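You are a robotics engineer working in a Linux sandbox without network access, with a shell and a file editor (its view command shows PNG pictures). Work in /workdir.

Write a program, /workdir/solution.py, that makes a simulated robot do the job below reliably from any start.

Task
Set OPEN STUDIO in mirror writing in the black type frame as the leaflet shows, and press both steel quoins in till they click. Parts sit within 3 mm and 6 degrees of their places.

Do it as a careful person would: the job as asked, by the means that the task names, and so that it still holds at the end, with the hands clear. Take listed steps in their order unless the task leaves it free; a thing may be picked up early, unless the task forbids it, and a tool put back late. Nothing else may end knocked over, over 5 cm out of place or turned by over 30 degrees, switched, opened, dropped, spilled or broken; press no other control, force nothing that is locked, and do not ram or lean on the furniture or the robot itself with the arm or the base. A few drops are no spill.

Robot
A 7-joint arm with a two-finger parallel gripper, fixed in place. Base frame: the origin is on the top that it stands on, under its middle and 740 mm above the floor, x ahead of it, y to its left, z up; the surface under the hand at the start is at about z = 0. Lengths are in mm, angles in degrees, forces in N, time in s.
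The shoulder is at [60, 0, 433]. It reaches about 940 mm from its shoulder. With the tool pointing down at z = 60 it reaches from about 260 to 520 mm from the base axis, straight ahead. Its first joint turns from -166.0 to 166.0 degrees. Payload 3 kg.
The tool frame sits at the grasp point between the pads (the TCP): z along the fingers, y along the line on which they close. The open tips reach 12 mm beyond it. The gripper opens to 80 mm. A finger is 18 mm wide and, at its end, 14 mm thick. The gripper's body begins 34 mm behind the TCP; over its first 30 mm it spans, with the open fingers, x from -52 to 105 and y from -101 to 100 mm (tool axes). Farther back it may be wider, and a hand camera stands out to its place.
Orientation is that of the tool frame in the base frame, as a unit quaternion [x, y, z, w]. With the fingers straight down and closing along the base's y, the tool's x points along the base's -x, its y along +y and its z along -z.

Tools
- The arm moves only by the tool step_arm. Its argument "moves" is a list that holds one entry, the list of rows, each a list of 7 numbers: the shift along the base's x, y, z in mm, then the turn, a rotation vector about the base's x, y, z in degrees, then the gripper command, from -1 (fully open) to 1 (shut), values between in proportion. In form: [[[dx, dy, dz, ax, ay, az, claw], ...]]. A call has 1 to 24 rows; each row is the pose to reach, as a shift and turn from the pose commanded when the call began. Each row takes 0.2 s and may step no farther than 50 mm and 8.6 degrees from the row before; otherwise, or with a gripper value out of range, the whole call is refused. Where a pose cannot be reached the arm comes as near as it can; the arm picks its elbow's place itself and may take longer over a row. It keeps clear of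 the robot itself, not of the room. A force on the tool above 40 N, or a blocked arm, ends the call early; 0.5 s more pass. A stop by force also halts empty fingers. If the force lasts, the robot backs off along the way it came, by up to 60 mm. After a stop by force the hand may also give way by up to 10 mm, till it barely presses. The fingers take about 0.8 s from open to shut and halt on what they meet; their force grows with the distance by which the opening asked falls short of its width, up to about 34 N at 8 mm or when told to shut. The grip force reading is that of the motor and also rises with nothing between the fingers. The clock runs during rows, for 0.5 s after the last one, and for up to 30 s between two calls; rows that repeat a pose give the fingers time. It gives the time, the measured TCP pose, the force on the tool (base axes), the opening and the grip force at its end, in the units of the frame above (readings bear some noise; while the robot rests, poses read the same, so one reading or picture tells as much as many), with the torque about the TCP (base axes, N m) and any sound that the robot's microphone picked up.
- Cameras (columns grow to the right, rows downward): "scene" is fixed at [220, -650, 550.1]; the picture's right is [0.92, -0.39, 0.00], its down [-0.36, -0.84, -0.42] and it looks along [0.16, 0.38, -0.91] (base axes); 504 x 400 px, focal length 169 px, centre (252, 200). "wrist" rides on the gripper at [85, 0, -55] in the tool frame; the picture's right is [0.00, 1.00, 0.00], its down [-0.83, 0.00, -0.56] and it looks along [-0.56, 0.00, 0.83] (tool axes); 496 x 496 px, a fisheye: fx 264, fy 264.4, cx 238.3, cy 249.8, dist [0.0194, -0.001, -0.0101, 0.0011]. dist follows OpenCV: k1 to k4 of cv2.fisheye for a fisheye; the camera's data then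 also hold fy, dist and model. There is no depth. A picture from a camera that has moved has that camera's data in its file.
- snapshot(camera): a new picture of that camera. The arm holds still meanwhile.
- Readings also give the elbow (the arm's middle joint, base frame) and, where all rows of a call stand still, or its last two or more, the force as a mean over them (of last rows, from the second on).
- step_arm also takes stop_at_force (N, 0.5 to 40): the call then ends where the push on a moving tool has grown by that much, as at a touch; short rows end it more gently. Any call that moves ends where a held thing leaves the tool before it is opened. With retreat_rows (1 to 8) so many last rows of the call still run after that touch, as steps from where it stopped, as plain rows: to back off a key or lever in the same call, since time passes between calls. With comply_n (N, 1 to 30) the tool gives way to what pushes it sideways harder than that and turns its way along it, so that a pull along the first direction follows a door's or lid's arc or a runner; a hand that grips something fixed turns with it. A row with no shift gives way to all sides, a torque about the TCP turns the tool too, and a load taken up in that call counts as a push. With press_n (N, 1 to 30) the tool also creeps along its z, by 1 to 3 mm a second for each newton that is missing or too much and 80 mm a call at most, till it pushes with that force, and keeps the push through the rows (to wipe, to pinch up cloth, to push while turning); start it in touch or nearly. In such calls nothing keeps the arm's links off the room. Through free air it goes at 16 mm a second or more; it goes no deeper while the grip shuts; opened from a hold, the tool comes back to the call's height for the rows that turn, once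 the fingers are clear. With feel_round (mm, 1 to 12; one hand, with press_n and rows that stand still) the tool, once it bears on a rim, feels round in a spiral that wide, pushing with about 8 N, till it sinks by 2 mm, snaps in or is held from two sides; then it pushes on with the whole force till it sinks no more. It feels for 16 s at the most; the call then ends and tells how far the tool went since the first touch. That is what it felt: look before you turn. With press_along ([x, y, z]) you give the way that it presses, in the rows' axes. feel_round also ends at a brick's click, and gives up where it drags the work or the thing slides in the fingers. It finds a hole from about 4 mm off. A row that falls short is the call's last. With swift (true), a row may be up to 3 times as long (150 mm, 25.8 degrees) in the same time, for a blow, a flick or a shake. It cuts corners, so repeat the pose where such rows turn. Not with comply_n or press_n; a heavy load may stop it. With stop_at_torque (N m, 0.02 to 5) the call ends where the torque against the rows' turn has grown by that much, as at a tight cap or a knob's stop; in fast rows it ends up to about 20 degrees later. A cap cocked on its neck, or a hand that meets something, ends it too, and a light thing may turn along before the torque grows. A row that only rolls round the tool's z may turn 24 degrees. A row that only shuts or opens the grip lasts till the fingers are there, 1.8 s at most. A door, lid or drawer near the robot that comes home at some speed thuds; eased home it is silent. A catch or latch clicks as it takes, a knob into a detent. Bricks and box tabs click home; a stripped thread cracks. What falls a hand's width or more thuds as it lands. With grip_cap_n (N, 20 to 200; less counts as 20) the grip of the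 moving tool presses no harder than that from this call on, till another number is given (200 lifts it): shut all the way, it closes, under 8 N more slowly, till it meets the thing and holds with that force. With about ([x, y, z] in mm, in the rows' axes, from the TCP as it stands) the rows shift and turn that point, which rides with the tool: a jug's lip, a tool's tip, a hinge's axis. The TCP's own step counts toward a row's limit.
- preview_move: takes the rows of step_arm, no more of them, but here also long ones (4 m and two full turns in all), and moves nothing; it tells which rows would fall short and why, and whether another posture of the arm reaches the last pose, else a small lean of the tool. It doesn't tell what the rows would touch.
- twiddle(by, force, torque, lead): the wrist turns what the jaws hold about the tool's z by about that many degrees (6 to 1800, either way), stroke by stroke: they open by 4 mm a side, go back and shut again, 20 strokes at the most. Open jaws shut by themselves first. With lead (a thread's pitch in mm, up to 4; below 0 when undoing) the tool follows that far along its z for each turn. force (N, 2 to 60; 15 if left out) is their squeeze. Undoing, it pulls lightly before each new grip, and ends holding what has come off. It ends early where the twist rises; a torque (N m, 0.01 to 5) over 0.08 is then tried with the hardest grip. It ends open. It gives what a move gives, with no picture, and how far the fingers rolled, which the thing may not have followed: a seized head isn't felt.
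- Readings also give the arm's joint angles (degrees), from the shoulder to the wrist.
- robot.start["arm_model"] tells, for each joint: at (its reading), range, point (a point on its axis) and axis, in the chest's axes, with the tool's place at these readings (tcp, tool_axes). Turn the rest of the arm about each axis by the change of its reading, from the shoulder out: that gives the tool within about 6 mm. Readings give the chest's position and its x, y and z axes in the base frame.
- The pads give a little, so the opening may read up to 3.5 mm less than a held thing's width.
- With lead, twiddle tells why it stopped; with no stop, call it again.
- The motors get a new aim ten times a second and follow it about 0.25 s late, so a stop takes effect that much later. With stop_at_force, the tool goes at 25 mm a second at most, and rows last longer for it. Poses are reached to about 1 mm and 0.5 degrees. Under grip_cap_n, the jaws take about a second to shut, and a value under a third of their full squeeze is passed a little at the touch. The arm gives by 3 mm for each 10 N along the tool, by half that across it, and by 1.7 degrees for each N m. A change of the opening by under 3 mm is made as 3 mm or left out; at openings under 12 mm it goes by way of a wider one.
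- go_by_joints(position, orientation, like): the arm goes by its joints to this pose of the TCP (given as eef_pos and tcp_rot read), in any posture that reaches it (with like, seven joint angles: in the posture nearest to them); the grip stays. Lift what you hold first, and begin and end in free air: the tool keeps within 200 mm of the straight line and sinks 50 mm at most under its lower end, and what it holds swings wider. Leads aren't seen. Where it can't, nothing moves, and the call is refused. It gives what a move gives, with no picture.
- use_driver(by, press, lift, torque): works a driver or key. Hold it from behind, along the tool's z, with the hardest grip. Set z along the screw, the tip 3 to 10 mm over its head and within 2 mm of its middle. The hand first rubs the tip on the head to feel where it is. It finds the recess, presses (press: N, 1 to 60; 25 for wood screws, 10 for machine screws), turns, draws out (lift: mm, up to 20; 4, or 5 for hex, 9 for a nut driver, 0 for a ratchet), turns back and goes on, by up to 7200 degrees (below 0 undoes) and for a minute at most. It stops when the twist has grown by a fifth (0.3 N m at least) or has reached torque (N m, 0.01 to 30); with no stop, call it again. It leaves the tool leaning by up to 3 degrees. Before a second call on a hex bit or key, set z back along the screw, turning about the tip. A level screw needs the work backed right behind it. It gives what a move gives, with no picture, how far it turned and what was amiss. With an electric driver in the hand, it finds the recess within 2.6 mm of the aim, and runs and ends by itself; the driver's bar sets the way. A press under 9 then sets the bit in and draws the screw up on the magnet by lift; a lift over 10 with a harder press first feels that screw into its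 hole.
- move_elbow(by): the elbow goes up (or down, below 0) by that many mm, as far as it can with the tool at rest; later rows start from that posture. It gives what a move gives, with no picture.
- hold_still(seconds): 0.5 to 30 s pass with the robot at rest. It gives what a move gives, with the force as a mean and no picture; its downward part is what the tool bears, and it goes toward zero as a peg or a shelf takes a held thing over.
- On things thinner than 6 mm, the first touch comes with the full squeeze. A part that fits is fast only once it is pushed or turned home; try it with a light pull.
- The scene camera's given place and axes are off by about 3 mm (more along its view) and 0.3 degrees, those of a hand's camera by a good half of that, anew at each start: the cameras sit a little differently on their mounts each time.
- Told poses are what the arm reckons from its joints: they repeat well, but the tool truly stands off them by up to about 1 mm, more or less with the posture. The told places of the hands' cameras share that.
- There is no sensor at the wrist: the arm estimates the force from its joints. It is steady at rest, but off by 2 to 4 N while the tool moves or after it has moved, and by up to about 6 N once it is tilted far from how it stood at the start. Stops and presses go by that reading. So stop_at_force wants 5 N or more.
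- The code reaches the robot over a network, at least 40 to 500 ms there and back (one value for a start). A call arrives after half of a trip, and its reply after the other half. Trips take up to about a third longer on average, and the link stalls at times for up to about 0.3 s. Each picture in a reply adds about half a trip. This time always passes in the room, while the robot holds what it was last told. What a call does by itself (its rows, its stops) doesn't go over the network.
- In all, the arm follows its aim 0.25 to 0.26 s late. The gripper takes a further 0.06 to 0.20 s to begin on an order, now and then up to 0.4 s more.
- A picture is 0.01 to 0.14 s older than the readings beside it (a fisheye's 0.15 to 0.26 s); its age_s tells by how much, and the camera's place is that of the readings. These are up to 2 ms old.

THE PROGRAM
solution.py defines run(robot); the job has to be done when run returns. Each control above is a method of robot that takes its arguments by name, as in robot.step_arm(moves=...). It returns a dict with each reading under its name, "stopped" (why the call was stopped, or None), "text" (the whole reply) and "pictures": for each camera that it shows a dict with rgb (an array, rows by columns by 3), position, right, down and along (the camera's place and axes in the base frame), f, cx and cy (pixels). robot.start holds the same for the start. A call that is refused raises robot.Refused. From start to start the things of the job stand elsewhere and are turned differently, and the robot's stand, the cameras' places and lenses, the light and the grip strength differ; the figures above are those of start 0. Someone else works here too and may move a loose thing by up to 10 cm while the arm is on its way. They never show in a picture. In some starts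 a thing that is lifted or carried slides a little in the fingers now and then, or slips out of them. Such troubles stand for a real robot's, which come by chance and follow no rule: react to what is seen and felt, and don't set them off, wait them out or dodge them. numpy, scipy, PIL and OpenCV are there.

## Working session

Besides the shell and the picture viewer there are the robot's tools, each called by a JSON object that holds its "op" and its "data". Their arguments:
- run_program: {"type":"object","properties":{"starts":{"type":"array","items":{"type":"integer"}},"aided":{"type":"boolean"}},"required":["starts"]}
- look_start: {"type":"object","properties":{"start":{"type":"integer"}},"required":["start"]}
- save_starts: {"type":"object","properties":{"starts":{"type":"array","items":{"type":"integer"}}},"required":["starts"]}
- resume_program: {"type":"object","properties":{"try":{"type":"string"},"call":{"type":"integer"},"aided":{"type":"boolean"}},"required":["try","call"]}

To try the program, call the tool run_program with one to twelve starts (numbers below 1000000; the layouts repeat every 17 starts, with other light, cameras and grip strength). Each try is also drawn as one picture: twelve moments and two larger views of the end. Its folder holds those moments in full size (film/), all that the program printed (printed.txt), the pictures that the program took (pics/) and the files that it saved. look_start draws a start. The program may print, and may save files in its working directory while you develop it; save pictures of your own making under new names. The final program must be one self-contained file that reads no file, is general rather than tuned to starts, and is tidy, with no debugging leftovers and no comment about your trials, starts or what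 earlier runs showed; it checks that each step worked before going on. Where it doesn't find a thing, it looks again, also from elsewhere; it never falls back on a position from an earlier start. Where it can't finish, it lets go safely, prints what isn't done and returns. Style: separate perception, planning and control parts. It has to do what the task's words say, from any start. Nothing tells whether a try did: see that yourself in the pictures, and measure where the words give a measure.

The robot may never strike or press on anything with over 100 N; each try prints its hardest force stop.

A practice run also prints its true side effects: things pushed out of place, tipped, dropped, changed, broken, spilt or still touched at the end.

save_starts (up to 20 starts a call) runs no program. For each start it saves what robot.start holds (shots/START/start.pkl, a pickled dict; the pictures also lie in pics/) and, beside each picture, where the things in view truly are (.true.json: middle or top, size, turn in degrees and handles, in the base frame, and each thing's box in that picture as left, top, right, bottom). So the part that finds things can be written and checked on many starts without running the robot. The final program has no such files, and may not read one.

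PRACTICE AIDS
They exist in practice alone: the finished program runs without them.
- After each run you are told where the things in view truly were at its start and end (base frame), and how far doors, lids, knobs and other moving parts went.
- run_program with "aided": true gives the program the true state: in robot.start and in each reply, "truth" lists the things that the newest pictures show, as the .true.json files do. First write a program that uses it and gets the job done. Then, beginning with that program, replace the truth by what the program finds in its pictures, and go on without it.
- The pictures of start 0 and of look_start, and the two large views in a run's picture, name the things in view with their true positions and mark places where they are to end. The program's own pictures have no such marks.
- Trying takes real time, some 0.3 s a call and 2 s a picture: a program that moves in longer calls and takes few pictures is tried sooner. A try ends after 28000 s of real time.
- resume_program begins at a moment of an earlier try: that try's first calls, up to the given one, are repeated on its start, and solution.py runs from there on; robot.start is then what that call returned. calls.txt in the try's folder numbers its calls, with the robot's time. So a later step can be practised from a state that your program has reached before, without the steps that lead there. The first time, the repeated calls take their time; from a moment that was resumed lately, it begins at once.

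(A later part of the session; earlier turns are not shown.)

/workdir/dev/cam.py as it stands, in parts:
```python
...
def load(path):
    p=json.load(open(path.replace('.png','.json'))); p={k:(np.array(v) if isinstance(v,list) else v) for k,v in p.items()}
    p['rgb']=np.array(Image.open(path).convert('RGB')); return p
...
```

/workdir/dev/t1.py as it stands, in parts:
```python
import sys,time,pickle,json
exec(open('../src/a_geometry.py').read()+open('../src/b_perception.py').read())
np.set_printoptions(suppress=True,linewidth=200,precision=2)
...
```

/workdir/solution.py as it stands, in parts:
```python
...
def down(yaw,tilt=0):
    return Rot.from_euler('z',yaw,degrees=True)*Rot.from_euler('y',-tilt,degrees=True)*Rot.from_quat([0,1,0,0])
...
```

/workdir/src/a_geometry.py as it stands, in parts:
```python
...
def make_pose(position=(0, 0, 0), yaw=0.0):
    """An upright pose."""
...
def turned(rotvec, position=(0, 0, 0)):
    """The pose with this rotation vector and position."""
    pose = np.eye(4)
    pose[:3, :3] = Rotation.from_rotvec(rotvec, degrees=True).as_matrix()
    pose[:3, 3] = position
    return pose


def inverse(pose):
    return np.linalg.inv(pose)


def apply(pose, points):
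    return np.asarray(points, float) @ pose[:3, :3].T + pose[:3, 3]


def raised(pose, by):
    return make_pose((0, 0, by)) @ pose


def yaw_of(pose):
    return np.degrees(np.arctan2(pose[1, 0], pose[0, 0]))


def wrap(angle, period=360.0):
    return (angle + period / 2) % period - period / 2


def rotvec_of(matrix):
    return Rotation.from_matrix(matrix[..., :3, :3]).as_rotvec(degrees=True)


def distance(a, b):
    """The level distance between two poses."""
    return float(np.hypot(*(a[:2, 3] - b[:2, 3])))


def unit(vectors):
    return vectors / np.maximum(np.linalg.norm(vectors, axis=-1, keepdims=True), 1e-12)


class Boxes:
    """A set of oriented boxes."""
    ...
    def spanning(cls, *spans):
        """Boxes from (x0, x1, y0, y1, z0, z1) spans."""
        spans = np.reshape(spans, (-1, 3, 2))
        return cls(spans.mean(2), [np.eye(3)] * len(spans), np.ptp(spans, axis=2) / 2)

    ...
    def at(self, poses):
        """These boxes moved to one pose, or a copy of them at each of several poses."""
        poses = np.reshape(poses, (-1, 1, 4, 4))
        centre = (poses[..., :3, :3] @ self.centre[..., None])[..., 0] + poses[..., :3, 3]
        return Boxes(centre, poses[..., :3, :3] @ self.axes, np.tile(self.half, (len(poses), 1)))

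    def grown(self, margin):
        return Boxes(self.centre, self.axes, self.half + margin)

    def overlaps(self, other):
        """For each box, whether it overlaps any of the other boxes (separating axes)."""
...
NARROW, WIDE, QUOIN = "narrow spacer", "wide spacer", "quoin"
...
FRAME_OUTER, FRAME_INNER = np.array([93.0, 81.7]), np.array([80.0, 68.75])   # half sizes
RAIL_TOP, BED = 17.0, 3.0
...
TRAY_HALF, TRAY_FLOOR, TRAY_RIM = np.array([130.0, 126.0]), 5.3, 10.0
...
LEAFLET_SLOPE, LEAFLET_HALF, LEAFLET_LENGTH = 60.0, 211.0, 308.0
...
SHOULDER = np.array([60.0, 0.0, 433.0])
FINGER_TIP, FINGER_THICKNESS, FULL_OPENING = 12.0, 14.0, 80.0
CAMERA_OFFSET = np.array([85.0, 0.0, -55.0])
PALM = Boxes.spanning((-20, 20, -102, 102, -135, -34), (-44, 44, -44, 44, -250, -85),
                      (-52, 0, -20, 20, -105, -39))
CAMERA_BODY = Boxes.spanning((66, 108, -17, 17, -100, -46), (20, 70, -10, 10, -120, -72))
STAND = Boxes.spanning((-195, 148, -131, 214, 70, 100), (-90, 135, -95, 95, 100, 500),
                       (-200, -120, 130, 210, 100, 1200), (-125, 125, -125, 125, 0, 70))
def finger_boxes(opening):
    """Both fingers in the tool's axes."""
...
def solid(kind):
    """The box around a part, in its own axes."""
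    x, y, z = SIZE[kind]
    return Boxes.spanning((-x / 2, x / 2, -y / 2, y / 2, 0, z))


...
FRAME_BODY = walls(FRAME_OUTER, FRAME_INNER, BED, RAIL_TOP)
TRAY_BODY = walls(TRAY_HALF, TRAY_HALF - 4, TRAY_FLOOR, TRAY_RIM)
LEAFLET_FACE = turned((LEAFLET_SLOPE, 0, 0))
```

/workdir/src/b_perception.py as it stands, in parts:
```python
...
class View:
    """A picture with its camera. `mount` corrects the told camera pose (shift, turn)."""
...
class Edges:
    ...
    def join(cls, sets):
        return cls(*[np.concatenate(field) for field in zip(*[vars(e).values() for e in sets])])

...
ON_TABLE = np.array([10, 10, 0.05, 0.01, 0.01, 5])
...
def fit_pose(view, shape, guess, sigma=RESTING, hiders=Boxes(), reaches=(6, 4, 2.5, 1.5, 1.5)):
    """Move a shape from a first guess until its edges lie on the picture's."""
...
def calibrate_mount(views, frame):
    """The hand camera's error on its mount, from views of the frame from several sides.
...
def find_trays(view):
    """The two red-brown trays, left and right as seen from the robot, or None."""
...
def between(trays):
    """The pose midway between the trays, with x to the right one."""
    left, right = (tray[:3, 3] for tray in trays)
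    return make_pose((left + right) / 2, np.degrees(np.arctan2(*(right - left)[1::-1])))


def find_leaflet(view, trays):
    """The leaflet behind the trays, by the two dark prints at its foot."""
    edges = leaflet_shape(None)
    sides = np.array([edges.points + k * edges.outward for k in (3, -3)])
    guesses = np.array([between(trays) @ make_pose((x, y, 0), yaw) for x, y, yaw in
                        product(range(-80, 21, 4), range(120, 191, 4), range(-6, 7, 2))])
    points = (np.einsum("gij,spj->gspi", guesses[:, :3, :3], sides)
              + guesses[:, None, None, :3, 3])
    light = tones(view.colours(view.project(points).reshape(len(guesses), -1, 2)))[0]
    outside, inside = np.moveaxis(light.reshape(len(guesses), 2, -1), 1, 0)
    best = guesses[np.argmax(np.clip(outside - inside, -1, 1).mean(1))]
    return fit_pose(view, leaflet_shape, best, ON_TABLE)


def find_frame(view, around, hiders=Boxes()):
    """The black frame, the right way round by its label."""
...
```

View /workdir/start0/pics/000_scene.png

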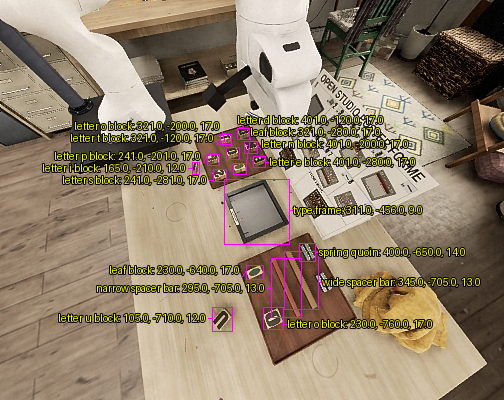

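View /workdir/start0/pics/000_wrist.png

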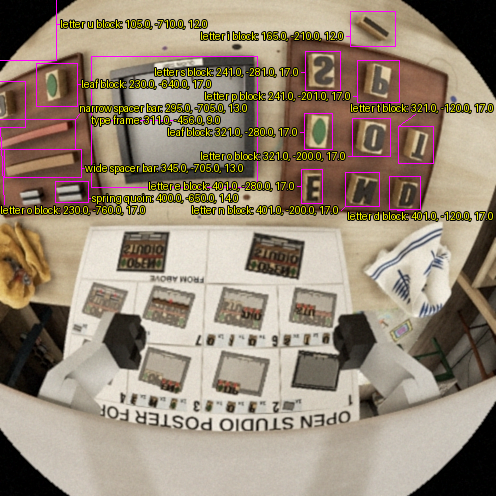

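```bash
cd /workdir && ls v runs/003_start0 runs/003_start0/pics runs/004_start0 && python3 - <<'E'
import json,numpy as np
for s in range(17):
    T=[]
    for c in('scene','wrist'):
        for t in json.load(open(f'shots/{s}/pics/000_{c}.true.json'))['things']:
            if not any(u['name']==t['name'] and u['centre']==t['centre'] for u in T): T.append(t)
    n=[t for t in T if t['name']=='letter n block'][0]
    b=[t for t in T if t['name']=='narrow spacer bar'][0]
    print(s,' '.join('%s(%d,%d,%d|%d)'%(t['name'].replace('letter ','').replace(' block','').replace(' spacer bar','').replace('spring ','').replace('type ',''),*t['centre'][:2],t['foot_top_z'][0],t['yaw']) for t in T))
E
```

```text
runs/003_start0:
calls.txt
film
film.png
pics
printed.txt
solution.py

runs/003_start0/pics:
000_scene.json
000_scene.png
000_wrist.json
000_wrist.png
003_wrist.json
003_wrist.png
005_wrist.json
005_wrist.png
008_wrist.json
008_wrist.png
010_wrist.json
010_wrist.png
012_wrist.json
012_wrist.png
014_wrist.json
014_wrist.png
017_wrist.json
017_wrist.png
019_wrist.json
019_wrist.png
021_wrist.json
021_wrist.png
024_wrist.json
024_wrist.png
027_wrist.json
027_wrist.png
029_wrist.json
029_wrist.png
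032_wrist.json
032_wrist.png
034_wrist.json
034_wrist.png
036_wrist.json
036_wrist.png
040_wrist.json
040_wrist.png
041_scene.json
041_scene.png

runs/004_start0:
calls.txt
film
film.png
log.pkl
pics
printed.txt
solution.py

v:
a.png
all_scene0.png
all_scene1.png
all_wrist0.png
all_wrist1.png
b.png
l1.png
l2.png
l3.png
0 frame(311,-456,0|-89) leaf(321,-280,5|-90) o(321,-200,5|-91) p(241,-201,5|-94) e(401,-280,5|-86) n(401,-200,5|-95) leaf(230,-640,5|-90) s(241,-281,5|-86) t(321,-120,5|-94) u(105,-710,0|114) d(401,-120,5|-89) i(165,-210,0|157) o(230,-760,5|-91) narrow(295,-705,5|-90) wide(345,-705,5|-90) quoin(400,-650,5|-90)
1 frame(457,306,0|61) leaf(280,315,5|0) o(200,315,5|-1) p(200,235,5|-4) e(280,395,5|4) n(200,395,5|-5) leaf(643,233,5|1) s(280,235,5|4) t(120,315,5|-4) u(703,234,5|2) d(120,395,5|1) i(96,254,5|55) o(743,142,0|101) narrow(706,299,5|1) wide(705,349,5|1) quoin(649,403,5|1)
2 frame(449,274,0|97) leaf(289,322,5|-3) o(209,326,5|-4) p(206,246,5|-6) e(292,402,5|1) n(212,406,5|-7) leaf(640,221,5|2) s(286,243,5|2) t(129,329,5|-7) u(813,248,5|43) d(133,409,5|-1) i(148,260,5|144) o(725,127,0|70) narrow(703,288,5|2) wide(701,338,5|2) quoin(644,391,5|2)
3 frame(355,-54,0|-92) leaf(328,117,5|-89) o(326,197,5|-90) p(246,195,5|-92) e(408,119,5|-85) n(406,199,5|-93) leaf(217,-242,5|-87) s(248,115,5|-85) t(324,277,5|-93) u(221,-302,5|-86) d(404,279,5|-87) i(212,293,5|-178) o(243,-357,5|-16) narrow(286,-304,5|-87) wide(336,-301,5|-87) quoin(388,-243,5|-87)
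4 frame(338,-458,0|166) leaf(315,-280,5|-90) o(315,-200,5|-91) p(235,-200,5|-94) e(395,-280,5|-86) n(395,-200,5|-95) leaf(230,-640,5|-90) s(235,-280,5|-86) t(315,-120,5|-94) u(221,-741,5|82) d(395,-120,5|-89) i(224,-151,5|178) o(69,-723,0|174) narrow(295,-705,5|-90) wide(345,-705,5|-90) quoin(400,-650,5|-90)
5 frame(366,-448,0|-87) leaf(315,-280,5|-90) o(315,-200,5|-91) p(235,-200,5|-94) e(395,-280,5|-86) n(395,-200,5|-95) leaf(232,-647,5|-89) s(235,-280,5|-86) t(315,-120,5|-94) u(233,-707,5|-88) d(395,-120,5|-89) i(215,-154,5|53) o(145,-747,0|-86) narrow(299,-710,5|-89) wide(349,-709,5|-89) quoin(402,-652,5|-89)
6 frame(473,308,0|-79) leaf(289,330,5|3) o(209,325,5|2) p(178,265,5|-15) e(285,409,5|7) n(205,405,5|-2) leaf(640,230,5|0) s(293,250,5|7) t(129,321,5|-1) u(700,230,5|1) d(125,401,5|4) i(108,233,5|-81) o(728,120,0|72) narrow(705,295,5|0) wide(705,345,5|0) quoin(650,400,5|0)
7 frame(462,342,0|0) leaf(280,315,5|0) o(200,315,5|-1) p(228,251,5|40) e(280,395,5|4) n(200,395,5|-5) leaf(640,230,5|0) s(280,235,5|4) t(120,315,5|-4) u(700,230,5|1) d(120,395,5|1) i(120,235,5|-5) o(747,134,0|112) narrow(705,295,5|0) wide(705,345,5|0) quoin(650,400,5|0)
8 frame(333,-152,0|-87) leaf(316,12,5|-94) o(322,92,5|-95) p(231,120,5|75) e(396,6,5|-90) n(402,86,5|-99) leaf(230,-340,5|-90) s(237,17,5|-90) t(328,171,5|-98) u(104,-406,0|-141) d(408,166,5|-93) i(271,178,5|-87) o(254,-523,5|-51) narrow(295,-405,5|-90) wide(345,-405,5|-90) quoin(400,-350,5|-90)
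9 frame(451,-36,0|49) leaf(350,96,5|-45) o(293,152,5|-46) p(244,83,5|176) e(407,152,5|-41) n(350,209,5|-50) leaf(545,-219,5|-45) s(293,39,5|-41) t(237,209,5|-49) u(526,-339,0|21) d(293,265,5|-44) i(211,140,5|26) o(660,-307,5|-97) narrow(636,-219,5|-45) wide(672,-184,5|-45) quoin(672,-106,5|-45)
10 frame(468,340,0|161) leaf(280,315,5|0) o(200,315,5|-1) p(229,230,5|170) e(280,395,5|4) n(200,395,5|-5) leaf(640,230,5|0) s(280,235,5|4) t(120,315,5|-4) u(700,230,5|1) d(120,395,5|1) i(175,228,5|-11) o(786,247,5|176) narrow(705,295,5|0) wide(705,345,5|0) quoin(650,400,5|0)
11 frame(274,198,0|60) leaf(138,308,5|-45) o(81,364,5|-46) p(25,308,5|-49) e(194,364,5|-41) n(138,421,5|-50) leaf(332,-7,5|-45) s(81,251,5|-41) t(25,421,5|-49) u(313,-113,0|-71) d(81,477,5|-44) i(-38,339,5|24) o(459,-108,5|69) narrow(424,-7,5|-45) wide(460,28,5|-45) quoin(460,106,5|-45)
12 frame(458,-45,0|35) leaf(357,93,5|-49) o(304,153,5|-50) p(255,77,5|-74) e(417,145,5|-45) n(364,205,5|-54) leaf(530,-220,5|-48) s(297,40,5|-45) t(251,213,5|-53) u(554,-370,0|-125) d(311,266,5|-48) i(200,169,5|-77) o(639,-340,5|-132) narrow(622,-225,5|-48) wide(660,-192,5|-48) quoin(664,-114,5|-48)
13 frame(448,335,0|84) leaf(280,315,5|0) o(200,315,5|-1) p(178,257,5|5) e(280,395,5|4) n(200,395,5|-5) leaf(640,230,5|0) s(280,235,5|4) t(120,315,5|-4) u(788,239,5|55) d(120,395,5|1) i(96,230,5|124) o(722,135,0|105) narrow(705,295,5|0) wide(705,345,5|0) quoin(650,400,5|0)
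14 frame(98,534,0|44) leaf(-25,421,5|45) o(-81,364,5|44) p(-6,317,5|0) e(-81,477,5|49) n(-138,421,5|40) leaf(290,615,5|45) s(32,364,5|49) t(-138,308,5|41) u(423,629,0|-67) d(-194,364,5|46) i(-81,251,5|40) o(404,730,5|163) narrow(290,707,5|45) wide(255,742,5|45) quoin(177,742,5|45)
15 frame(330,-83,0|-88) leaf(315,120,5|-90) o(315,200,5|-91) p(242,234,5|-79) e(395,120,5|-86) n(395,200,5|-95) leaf(230,-240,5|-90) s(235,120,5|-86) t(315,280,5|-94) u(149,-314,0|75) d(395,280,5|-89) i(253,184,5|131) o(252,-422,5|-158) narrow(295,-305,5|-90) wide(345,-305,5|-90) quoin(400,-250,5|-90)
16 frame(525,-119,0|108) leaf(421,25,5|-45) o(364,81,5|-46) p(308,25,5|-49) e(477,82,5|-41) n(421,138,5|-50) leaf(615,-290,5|-45) s(364,-32,5|-41) t(308,138,5|-49) u(564,-444,0|-150) d(364,195,5|-44) i(240,59,5|-165) o(692,-326,5|-129) narrow(707,-290,5|-45) wide(743,-254,5|-45) quoin(743,-176,5|-45)
```

View /workdir/v/l1.png

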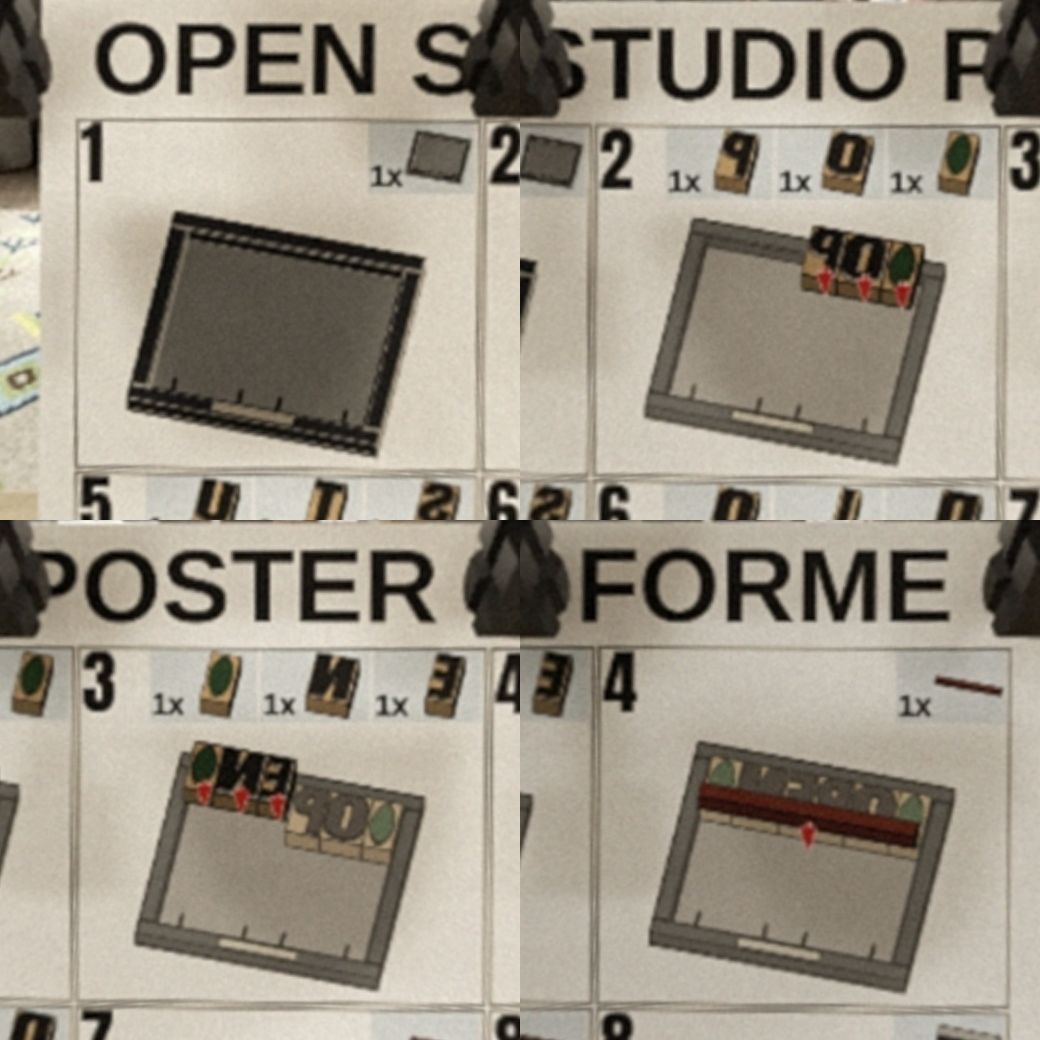

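```bash
cd /workdir && python3 -c "
from PIL import Image
for n in ('l1','l2','l3'): print(Image.open(f'v/{n}.png').size)
"; cat runs/003_start0/calls.txt | head -20; cat runs/004_start0/solution.py | tail -40; python3 - <<'E'
import pickle
d=pickle.load(open('/workdir/shots/0/start.pkl','rb'))
print({k:(v if k!='pictures' else None) for k,v in d.items()})
E
```

```text
(1040, 1040)
(1040, 1040)
(1040, 520)
1 1.4 s step_arm
2 3.3 s step_arm
3 3.4 s snapshot
4 4.8 s step_arm
5 5.0 s snapshot
6 6.3 s step_arm
7 6.5 s snapshot
8 7.8 s step_arm
9 8.0 s snapshot
10 9.1 s step_arm
11 9.3 s snapshot
12 10.6 s step_arm
13 10.8 s snapshot
14 12.1 s step_arm
15 12.3 s snapshot
16 13.6 s step_arm
17 13.8 s snapshot
18 15.3 s step_arm
19 15.4 s snapshot
20 17.2 s step_arm
        n=max(1,int(np.ceil(max(np.linalg.norm(d)/step,np.linalg.norm(w)/8))))
        k=0
        while k<n:
            m=min(24-hold,n-k)
            rows=[[*(d*(i+1)/n),*(w*(i+1)/n),s.g] for i in range(m)]
            rows+= [rows[-1]]*hold
            s.last=s.r.step_arm(moves=[[[float(x) for x in r] for r in rows]],**kw); k+=m
        s.p=p; s.R=R
        return s.last
def down(yaw,tilt=0):
    return Rot.from_euler('z',yaw,degrees=True)*Rot.from_euler('y',-tilt,degrees=True)*Rot.from_quat([0,1,0,0])
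def run(robot):
    a=Arm(robot); log=[]
    def snap(tag):
        r=robot.snapshot(camera='wrist'); p=r['pictures']['wrist']
        log.append(dict(tag=tag,pic=p,eef=a.last['eef_pos'],rot=a.last['tcp_rot'],q=a.last['joint angles'],w=a.last['gripper_width']))
        if a.last['stopped']: print(tag,a.last['text'])
    def cam(x,y,z,yaw,tag):
        R=down(yaw); a.move(np.array([x,y,z])+R.apply([-85,0,55]),R,hold=2); snap(tag)
    print(robot.preview_move(moves=[[[-126,-378,-278,0,0,0,-1]]])['text'])
    r=robot.preview_move(moves=[[[43,-348,-278,0,0,0,-1]]]); print(r)
    a.move([300,-430,200],down(0))
    a.move([130,-480,120],down(0))
    for g in [-1,-.5,0,.5,1,-1]:
        a.move(a.p,g=g,hold=4); snap(f'finger{g}'); print(g,a.last['gripper_width'],a.last['grasp_force'])
    for yaw in [0,-90,-150,0,90,150]:
        for (dx,z) in [(0,70),(-60,110)]:
            R=down(yaw); a.move(np.array([311,-456,z])+R.apply([dx,0,0]),R,hold=2); snap(f'frame{yaw}')
    for x,y in [(401,-280),(401,-200),(401,-120),(321,-200),(321,-280),(241,-281),(230,-640),(230,-760),(105,-710),(295,-705),(345,-705),(400,-650),(400,-730)]:
        if y<-600: a.move([a.p[0],a.p[1],110])
        cam(x,y,135 if y>-600 else 135,90,'nadir')
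    a.move([300,-450,120],down(0)); a.move([300,-450,120],down(-90))
    for x,y in [(401,-280),(401,-200),(401,-120),(321,-120),(321,-200),(321,-280),(241,-281),(241,-201),(165,-210),(230,-640),(400,-620)]:
        cam(x,y,135 if x>200 else 175,-90,'nadir')
    a.move([300,-450,150],down(0))
    a.move([140,-640,100],down(0),hold=2); snap('u')
    a.move([300,-450,200],down(0)); a.move([300,-300,260],down(90));a.move([300,-250,260],down(140),hold=2);snap('plate')
    a.move([330,-50,260],down(170),hold=2);snap('plate')
    a.move([330,-300,260],down(90));a.move([60,-330,260],down(90),hold=2);snap('plate')
    pickle.dump(log,open('log.pkl','wb'))
{'stopped': None, 'text': 'clock: 0.0\neef_pos: [356.7, -382.8, 308.2]\ntcp_rot: [0.0, 1.0, 0.0, 0.0]\nwrist_force: [0.0, 0.0, 0.0]\nwrist_torque: [0.0, 0.0, 0.0]\ngripper_width: 80.2\ngrasp_force: 0.0\njoint angles: [-52.1, -0.3, -0.2, 139.0, 0.0, 41.2, -52.2]\nelbow: [110.1, -64.0, 749.0]\nchest position: [0.0, -0.1, 432.9]\nchest axes: [[1.0, 0.0, 0.0], [0.0, 1.0, 0.0], [0.0, 0.0, 1.0]]', 'clock': 0.0, 'eef_pos': [356.7, -382.8, 308.2], 'tcp_rot': [0.0, 1.0, 0.0, 0.0], 'wrist_force': [0.0, 0.0, 0.0], 'wrist_torque': [0.0, 0.0, 0.0], 'gripper_width': 80.2, 'grasp_force': 0.0, 'joint angles': [-52.1, -0.3, -0.2, 139.0, 0.0, 41.2, -52.2], 'elbow': [110.1, -64.0, 749.0], 'chest position': [0.0, -0.1, 432.9], 'chest axes': [[1.0, 0.0, 0.0], [0.0, 1.0, 0.0], [0.0, 0.0, 1.0]], 'pictures': None, 'arm_model': {'at': [-52.05, -0.29, -0.18, 139.04, -0.01, 41.23, -52.24], 'range': [[-164.0, 164.0], [-99.0, 99.0], [-164.0, 164.0], [6.0, 174.0], [-164.0, 164.0], [-33.0, 179.0], [-209.0, 119.0]], 'point': [[60.0, 0.0, 0.0], [60.0, 0.0, 0.0], [59.0, 1.3, 316.0], [109.5, -64.0, 316.5], [302.6, -313.2, 82.2], [302.6, -313.2, 82.2], [356.5, -382.7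, -24.8]], 'axis': [[0.0, 0.0, 1.0], [0.7886, 0.6149, 0.0], [-0.0031, 0.004, 1.0], [0.7905, 0.6124, 0.0], [0.4038, -0.5213, -0.7518], [0.7905, 0.6125, -0.0001], [0.0002, -0.0003, -1.0]], 'slides': [False, False, False, False, False, False, False], 'tcp': [356.5, -382.8, -124.8], 'tool_axes': [[-1.0, -0.0002, -0.0002], [-0.0001, 1.0, -0.0003], [0.0002, -0.0003, -1.0]]}}
```

```bash
cd /workdir && python3 - <<'E'
import re
p='src/b_perception.py'; s=open(p).read()
s=s.replace("product(range(-80, 21, 4), range(120, 191, 4), range(-6, 7, 2))","product(range(-72, 61, 4), range(120, 181, 4), range(-6, 7, 2))")
open(p,'w').write(s)
E
cat > src/c_bench.py <<'E'


# ======================================================================================
# Perception: what is known about the bench
# ======================================================================================

@dataclass(eq=False)
class Part:
    kind: str
    pose: np.ndarray

    def body(self):
        return solid(self.kind).at(self.pose)


class Bench:
    """Where the trays, the leaflet, the frame and the loose parts were last seen."""

    def __init__(self, trays, leaflet, frame):
        self.trays, self.leaflet, self.frame = trays, leaflet, frame
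        self.parts = []

    def in_frame(self, point):
        return (abs(apply(inverse(self.frame), point)[:2]) < FRAME_INNER).all()

    def floor(self, point):
        """The height of the surface under a point."""
        if self.in_frame(point):
            return BED
        on_tray = any((abs(apply(inverse(t), point)[:2]) < TRAY_HALF).all() for t in self.trays)
        return TRAY_FLOOR if on_tray else 0.0

    def move_frame(self, pose):
        """Take a new pose of the frame; what lies in it goes along."""
        for part in self.parts:
            if self.in_frame(part.pose[:3, 3]):
                part.pose = pose @ inverse(self.frame) @ part.pose
        self.frame = pose

    def bodies(self, without=None):
        """The frame and the parts."""
        return sum((p.body() for p in self.parts if p is not without), FRAME_BODY.at(self.frame))

    def obstacles(self, without=None):
        return (STAND.grown(4) + TABLE + TRAY_BODY.at(self.trays) + BACKGROUND.at(self.leaflet)
                + self.bodies(without))
E
cat >> src/a_geometry.py <<'E'
TABLE = Boxes.spanning((-2000, 2000, -2000, 2000, -100, 0))
# The leaflet, and the strips beside it where odds and ends may lie.
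BACKGROUND = (Boxes.spanning((-LEAFLET_HALF, LEAFLET_HALF, 0, LEAFLET_LENGTH, -20, 0)).at(LEAFLET_FACE)
              + Boxes.spanning((-700, -LEAFLET_HALF - 60, 40, 300, 0, 80),
                               (LEAFLET_HALF + 60, 700, 40, 300, 0, 80)))
E
cat > src/d_planning.py <<'E'


# ======================================================================================
# Planning: reach and routes
# ======================================================================================

WRIST_BACK, WRIST_OFFSET = 207.0, 88.0   # from the TCP back to the wrist, and sideways to its joint
ARM_SPAN = (225.0, 708.0)                # from the shoulder to that joint
TWIST_MIDDLE, TWIST_RANGE = -45.0, 170.0   # the last joint, helped by the elbow near its ends


def tool_pose(position, heading=0.0, lean=0.0):
    """Fingers down. At heading 0 they close along y, with the camera at -x; a lean turns the
    hand about the line of closing, camera side down."""
    return make_pose(position, heading) @ turned((0, -lean, 0)) @ np.diag([-1.0, 1, -1, 1])


def wrist_of(poses):
    return poses[..., :3, 3] - WRIST_BACK * poses[..., :3, 2] - SHOULDER


def bearing_of(poses):
    wrist = wrist_of(poses)
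    return np.degrees(np.arctan2(wrist[..., 1], wrist[..., 0]))


def twist_of(poses):
    """About how far the last joint stands from the middle of its range."""
    heading = np.degrees(np.arctan2(-poses[..., 0, 1], poses[..., 1, 1]))
    return wrap(bearing_of(poses) - heading - TWIST_MIDDLE)


def in_reach(poses):
    wrist, along = wrist_of(poses), poses[..., :3, 2]
    outward = wrist * (1, 1, 0)
    outward = unit(outward - along * np.sum(outward * along, -1, keepdims=True))
    span = np.linalg.norm(wrist - WRIST_OFFSET * outward, axis=-1)
    return (span > ARM_SPAN[0]) & (span < ARM_SPAN[1]) & (abs(twist_of(poses)) < TWIST_RANGE)


def strain(pose):
    """A cost for a last joint that is near an end of its range."""
    return 10 * max(0.0, abs(twist_of(pose)) - 145)


def effort(start, end):
    """A cost for going from one pose to another."""
    return (np.linalg.norm(end[:3, 3] - start[:3, 3]) + abs(twist_of(end) - twist_of(start))
            + strain(end))


def glide(start, end, step, turn=7.5):
    """Evenly spaced poses on the straight way to `end`, turning within the last joint's range."""
    swing = wrap(bearing_of(end) - bearing_of(start)) - (twist_of(end) - twist_of(start))
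    tip = rotvec_of(inverse(make_pose(yaw=swing) @ start) @ end)
    shift = end[:3, 3] - start[:3, 3]
    count = int(max(np.linalg.norm(shift) / step, (abs(swing) + np.linalg.norm(tip)) / turn)) + 1
    shares = np.arange(1, count + 1)[:, None] / count
    poses = np.tile(np.eye(4), (count, 1, 1))
    poses[:, :3, 3] = start[:3, 3] + shares * shift
    poses[:, :3, :3] = (Rotation.from_rotvec(shares * (0, 0, swing), degrees=True).as_matrix()
                        @ start[:3, :3]
                        @ Rotation.from_rotvec(shares * tip, degrees=True).as_matrix())
    return poses


def hand_boxes(opening, margin, finger_margin=None):
    fingers = finger_boxes(opening).grown(margin if finger_margin is None else finger_margin)
    return (PALM + CAMERA_BODY).grown(margin) + fingers


def clear(poses, body, obstacles):
    """Whether the arm reaches all these poses with `body` (in the tool's axes) touching nothing."""
    poses = np.reshape(poses, (-1, 4, 4))
    return in_reach(poses).all() and not body.at(poses).overlaps(obstacles).any()


def routes(start, end, body, obstacles, climb_cost):
    """Free routes as lists of corners, the best first: straight if that will do, else stepping
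    aside or up at either end."""
    def free(a, b):
        return clear(glide(a, b, 12), body, obstacles)

    if free(start, end):
        yield [end]
    asides = [np.zeros(2)] + [reach * make_pose(yaw=yaw)[:2, 0]
                              for reach in (40, 90, 170) for yaw in range(0, 360, 45)]
    for climb in (0, 25, 80, 160, 260):
        level = max(start[2, 3], end[2, 3]) + climb
        firsts, lasts = ([make_pose((*aside, level - pose[2, 3])) @ pose for aside in asides]
                         for pose in (start, end))
        firsts = [pose for pose in firsts if free(start, pose)]
        lasts = [pose for pose in lasts if free(end, pose)]
        pairs = sorted(product(firsts, lasts), key=lambda pair: distance(start, pair[0])
                       + distance(*pair) + distance(pair[1], end))
        for first, last in pairs[:climb_cost]:
            if free(first, last):
                yield [first, last, end]
                break


def viewpoints(point, height, current):
    """Tool poses from which the hand camera looks down on a point, the best first."""
    poses = [tool_pose((point[0] + x, point[1] + y, height), heading)
             for x, y, heading in product(*[(0, -60, 60, -130, 130)] * 2, range(0, 360, 30))]

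    def cost(pose):
        middle = apply(pose, CAMERA_OFFSET - (0.3 * height, 0, 0))
        return 3 * np.hypot(*(middle - point)[:2]) + effort(current, pose) / 2

    return sorted((pose for pose in poses if in_reach(pose)), key=cost)
E
cat > src/f_control.py <<'E'


# ======================================================================================
# Control: the arm
# ======================================================================================

class Trouble(Exception):
    """A step did not work."""


class Arm:
    """Moves the tool along poses and keeps the latest readings."""
    ROWS = 20

    def __init__(self, robot):
        self.robot = robot
        self.mount = np.zeros(6)
        self.read(robot.start)
        self.claw = -1.0

    def read(self, reply):
        self.reply = reply
        self.pose = make_pose(reply["eef_pos"])
        self.pose[:3, :3] = Rotation.from_quat(reply["tcp_rot"]).as_matrix()
        self.opening = reply["gripper_width"]
        self.force = np.array(reply["wrist_force"])

    def rows(self, poses):
        poses = np.reshape(poses, (-1, 4, 4))
        turns = rotvec_of(poses[:, :3, :3] @ self.pose[:3, :3].T)
        claws = np.full((len(poses), 1), self.claw)
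        return [np.hstack([poses[:, :3, 3] - self.pose[:3, 3], turns, claws]).tolist()]

    def follow(self, poses, **guard):
        """Go through poses that lie a row apart. Gives whether the arm came through."""
        for first in range(0, len(poses), self.ROWS):
            self.read(self.robot.step_arm(moves=self.rows(poses[first:first + self.ROWS]), **guard))
            if self.reply["stopped"]:
                return False
        return True

    def path(self, corners, step):
        """The poses along straight ways between corners, with a short rest at each."""
        legs = [glide(a, b, step) for a, b in zip([self.pose, *corners], corners)]
        return np.concatenate([poses for leg in legs for poses in (leg, leg[-1:])])

    def move(self, *corners, step=40, **guard):
        return self.follow(self.path(corners, step), **guard)

    def settle(self, pose):
        """Take out what is left of the error after a move in free air."""
        for _ in range(3):
            error = inverse(self.pose) @ pose
            if np.linalg.norm(error[:3, 3]) < 0.25 and np.linalg.norm(rotvec_of(error)) < 0.2:
                break
            self.move(pose, step=10)

    def can_follow(self, corners):
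        legs = [glide(a, b, 400, 100) for a, b in zip([self.pose, *corners], corners)]
        reply = self.robot.preview_move(moves=self.rows(np.concatenate(legs)))
        return not reply.get("would fall short")

    def set_opening(self, opening):
        self.claw = float(np.clip(1 - 2 * opening / FULL_OPENING, -1, 1))
        self.follow([self.pose] * 3)

    def look(self):
        """A picture from the hand camera, once the arm has come to rest."""
        picture = self.robot.snapshot(camera="wrist")["pictures"]["wrist"]
        hand = (PALM + finger_boxes(self.opening)).grown(1.5).at(self.pose)
        return View(picture, self.mount, hand)
E
cat > dev/build.py <<'E'
import sys,glob
src=''.join(open(f).read() for f in sorted(glob.glob('/workdir/src/*.py')))
for t in sys.argv[1:]: src+='\n\n'+open(t).read()
open('/workdir/solution.py','w').write(src)
compile(src,'solution.py','exec'); print(len(src.splitlines()),'lines')
E
cat > dev/x_collect.py <<'E'
import pickle,time
np.set_printoptions(suppress=True,linewidth=200,precision=2)
def KIND(n):
    return {'leaf block':'leaf','narrow spacer bar':NARROW,'wide spacer bar':WIDE,'spring quoin':QUOIN}.get(n) or (n[7].upper() if n.startswith('letter') else None)
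def run(robot):
    arm=Arm(robot); log=[]
    def look(tag):
        r=robot.snapshot(camera='wrist')
        log.append(dict(tag=tag,pic=r['pictures']['wrist'],pose=arm.pose,w=arm.opening,truth=r.get('truth'),q=arm.reply['joint angles']))
        return View(r['pictures']['wrist'],arm.mount,(PALM+finger_boxes(arm.opening)).grown(1.5).at(arm.pose))
    def go(cands,obst):
        body=hand_boxes(arm.opening,6)
        for end in cands:
            if not clear(end,body,obst): continue
            for route in routes(arm.pose,end,body,obst,60):
                if arm.can_follow(route):
                    ok=arm.move(*route)
                    e=inverse(arm.pose)@end
                    print('go',end[:3,3],len(route),'tw',round(twist_of(end)),'q',arm.reply['joint angles'],'err',e[:3,3],rotvec_of(e),arm.reply['stopped'])
                    return True
                print('preview fails',end[:3,3],len(route))
        print('no way'); return False
    try:
        trays=find_trays(View(robot.start['pictures']['scene']))
        mid=between(trays)
        print('start',arm.pose[:3,3],'mid',mid[:3,3],yaw_of(mid))
        arm.move(raised(arm.pose,max(0,340-arm.pose[2,3])))
        obst=STAND.grown(4)+TABLE+BACKGROUND.at(mid@make_pose((0,140,0))).grown(15)
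        c=[tool_pose(apply(mid,(x,y,340)),yaw_of(mid)+90+h) for x,y,h in [(0,0,0),(0,40,0),(60,40,0),(0,0,30),(0,0,-30),(0,0,60),(0,0,-60)]]
        go(c,obst); v=look('overview')
        trays=[fit_pose(v,tray_shape,t,ON_TABLE,reaches=(10,6,4,2.5,1.5)) for t in trays]
        print('trays',[(round(t.support,2),round(t.seen,2)) for t in trays]); trays=[t.pose for t in trays]
        leaf=find_leaflet(v,trays); fr=find_frame(v,mid[:3,3])
        print('leaflet',leaf.support,leaf.seen,'frame',fr.support,fr.seen,fr.pose[:3,3],yaw_of(fr.pose))
        bench=Bench(trays,leaf.pose,fr.pose); obst=bench.obstacles()
        views=[]
        b=np.degrees(np.arctan2(fr.pose[1,3],fr.pose[0,3]-60))
        tws=[-135,-45,45,135]
        if twist_of(arm.pose)>0: tws=tws[::-1]
        for tw in tws:
            if go([tool_pose((*fr.pose[:2,3],z),b-TWIST_MIDDLE-tw) for z in (90,120,160)],obst): views.append(look('cal'))
        arm.mount,F,s=calibrate_mount(views,fr.pose); bench.frame=F
        print('mount',arm.mount,F[:3,3],yaw_of(F),s)
        obst=bench.obstacles()
        for t in trays:
            for y in (30,-150):
                if go(viewpoints(apply(t,(0,y,0)),175,arm.pose),obst): look('survey')
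        T={}
        for l in log:
            for t in l['truth']:
                if KIND(t['name']): T[(t['name'],t['centre'][0]//30,t['centre'][1]//30)]=t
        parts=[Part(KIND(t['name']),make_pose((*t['centre'][:2],5.3 if t['foot_top_z'][0]>2 else 0),t['yaw'])) for t in T.values()]
        bench.parts=parts; obst=bench.obstacles()
        rng=np.random.default_rng(int(abs(arm.mount[0])*1e4))
        sel=[p for p in parts if p.kind in (QUOIN,NARROW,WIDE,'I','U')]+[parts[i] for i in rng.choice(len(parts),2)]
        for p in sorted(sel,key=lambda p:-apply(inverse(mid),p.pose[:3,3])[0]):
            c=[p.pose@tool_pose((0,0,60),h+(90 if p.kind==QUOIN else 0)) for h in (0,180)]
            if go(sorted(c,key=lambda e:effort(arm.pose,e)),obst): look('hover '+p.kind)
    finally:
        pickle.dump(dict(log=log,mount=arm.mount,trays=bench.trays,leaflet=bench.leaflet,frame=bench.frame),open('log.pkl','wb'))
E
python3 dev/build.py dev/x_collect.py
```

```text
914 lines
```

{"op": "run_program", "data": {"starts": [17], "aided": true}}

```text
start 17: the program ran to its end; ended at 53 s after 46 calls; force stops 0; side effects: none; picture: runs/007_start17/film.png
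truly, at the start (base frame, mm): type frame middle [311.0, -456.0, 9.0], turned -89.0 degrees; leaf block middle [321.0, -280.0, 17.0], turned -90.0 degrees; letter o block middle [321.0, -200.0, 17.0], turned -91.0 degrees; letter p block middle [241.0, -201.0, 17.0], turned -94.0 degrees; letter e block middle [401.0, -280.0, 17.0], turned -86.0 degrees; letter n block middle [401.0, -200.0, 17.0], turned -95.0 degrees; leaf block middle [230.0, -640.0, 17.0], turned -90.0 degrees; letter s block middle [241.0, -281.0, 17.0], turned -86.0 degrees; letter t block middle [321.0, -120.0, 17.0], turned -94.0 degrees; letter u block middle [105.0, -710.0, 12.0], turned 114.0 degrees; letter d block middle [401.0, -120.0, 17.0], turned -89.0 degrees; letter i block middle [165.0, -210.0, 12.0], turned 157.0 degrees; letter o block middle [230.0, -760.0, 17.0], turned -91.0 degrees; narrow spacer bar middle [295.0, -705.0, 13.0], turned -90.0 degrees; wide spacer bar middle [345.0, -705.0, 13.0], turned -90.0 degrees; spring quoin middle [400.0, -650.0, 14.0], turned -90.0 degrees
truly, at the end (base frame, mm): type frame middle [311.0, -456.0, 9.0], turned -89.0 degrees; leaf block middle [321.0, -280.0, 17.0], turned -90.0 degrees; letter o block middle [321.0, -200.0, 17.0], turned -91.0 degrees; letter p block middle [241.0, -201.0, 17.0], turned -94.0 degrees; letter e block middle [401.0, -280.0, 17.0], turned -86.0 degrees; letter n block middle [401.0, -200.0, 17.0], turned -95.0 degrees; leaf block middle [230.0, -640.0, 17.0], turned -90.0 degrees; letter s block middle [241.0, -281.0, 17.0], turned -86.0 degrees; letter t block middle [321.0, -120.0, 17.0], turned -94.0 degrees; letter u block middle [105.0, -710.0, 12.0], turned 114.0 degrees; letter d block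 middle [401.0, -120.0, 17.0], turned -89.0 degrees; letter i block middle [165.0, -210.0, 12.0], turned 157.0 degrees; letter o block middle [230.0, -760.0, 17.0], turned -91.0 degrees; narrow spacer bar middle [295.0, -705.0, 13.0], turned -90.0 degrees; wide spacer bar middle [345.0, -705.0, 13.0], turned -90.0 degrees; spring quoin middle [400.0, -650.0, 14.0], turned -90.0 degrees
start [ 299.2 -279.7  340.5] mid [ 327. -456.    0.] -90.6510603802295
go [ 327. -456.  340.] 1 tw -14 q [-51.8, 3.2, -8.0, 129.1, 0.6, 47.6, -59.6] err [-0.4 -0.2 -0.4] [-0.11  0.12  0.19] None
trays [(0.49, 1.0), (0.49, 0.99)]
leaflet 1.0 1.0 frame 0.9044943820224719 1.0 [ 311.59 -456.63   -0.02] -89.3429692106526
go [ 311.59 -456.63   90.  ] 1 tw -135 q [-68.8, 35.3, 5.9, 128.6, -12.8, 16.7, -170.5] err [-0.71  0.53  0.8 ] [ 0.22  0.14 -0.03] None
go [ 311.59 -456.63   90.  ] 1 tw -45 q [-51.2, 35.5, -7.7, 128.9, 15.6, 16.2, -101.1] err [-0.08 -0.88 -0.1 ] [-0.08 -0.14 -0.14] None
go [ 311.59 -456.63   90.  ] 1 tw 45 q [-32.4, 39.4, -23.5, 126.2, 41.7, 22.1, -29.3] err [ 0.46  0.13 -0.1 ] [-0.16 -0.04 -0.03] None
go [ 311.59 -456.63   90.  ] 1 tw 135 q [-18.6, 45.1, -36.4, 124.4, 58.5, 29.4, 50.2] err [-0.03  0.25 -0.1 ] [ 0.25 -0.05  0.11] None
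mount [ 1.91  0.49 -0.92 -0.04 -0.06 -0.1 ] [ 311.67 -455.93   -0.  ] -89.36792597802182 0.8181818181818182
go [ 353.48 -253.17  175.  ] 1 tw 94 q [11.0, 12.8, -44.7, 156.2, 31.1, 17.2, 27.2] err [ 0.43 -0.13 -0.1 ] [-0.16  0.   -0.32] None
go [ 303.48 -192.99  175.  ] 1 tw 7 q [2.8, 0.2, -41.3, 171.2, -0.7, 8.6, -37.8] err [-0.08  0.41 -0.2 ] [-0.23 -0.11  0.11] None
go [ 345.86 -729.    175.  ] 1 tw 6 q [-52.4, 68.2, -31.0, 54.3, 32.4, 64.6, -50.5] err [ 0.23 -0.48 -0.2 ] [0.28 0.16 0.34] None
go [ 225.86 -728.23  175.  ] 1 tw -32 q [-57.0, 58.6, -29.4, 72.6, 30.4, 56.3, -91.2] err [-0.66 -0.53  0.9 ] [-0.    0.11 -0.11] None
go [ 105. -710.   60.] 1 tw 25 q [-60.7, 69.1, -33.9, 76.8, 44.5, 47.7, -41.4] err [ 0.45 -0.02  0.  ] [-0.06 -0.1  -0.33] None
go [ 295.  -705.    65.3] 1 tw 63 q [-48.5, 74.6, -36.2, 64.9, 45.3, 53.9, -0.4] err [ 0.  -0.5 -0.5] [ 0.16 -0.16  0.16] None
go [ 345.  -705.    65.3] 1 tw 67 q [-47.7, 78.0, -36.0, 56.9, 43.2, 56.7, 6.2] err [-0.9 -0.3 -0.3] [-0.32 -0.    0.16] None
go [ 400.  -650.    65.3] 1 tw -17 q [-44.4, 68.9, -25.6, 70.0, 32.8, 48.1, -77.5] err [-0.5  1.   0.4] [0.   0.   0.11] None
go [ 321.  -280.    65.3] 1 tw -92 q [-44.3, 31.3, 1.3, 151.5, 18.0, -2.7, -151.0] err [ 0.5 -0.   0.1] [ 0.16 -0.   -0.16] None
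no way
go [ 321.  -200.    65.3] 1 tw -81 q [-39.9, 30.4, 7.0, 159.7, 20.7, -10.3, -143.1] err [ 0.19 -0.7  -0.  ] [ 0.24  0.08 -0.13] None
```

```bash
cd /workdir && sed -i 's/ARM_SPAN = (225.0, 708.0)/ARM_SPAN = (208.0, 708.0)/' src/d_planning.py && sed -i '1a _f=open("dev.txt","w")\ndef print(*a): _f.write(" ".join(map(str,a))+"\\n"); _f.flush()' dev/x_collect.py && python3 dev/build.py dev/x_collect.py
```

```text
916 lines
```

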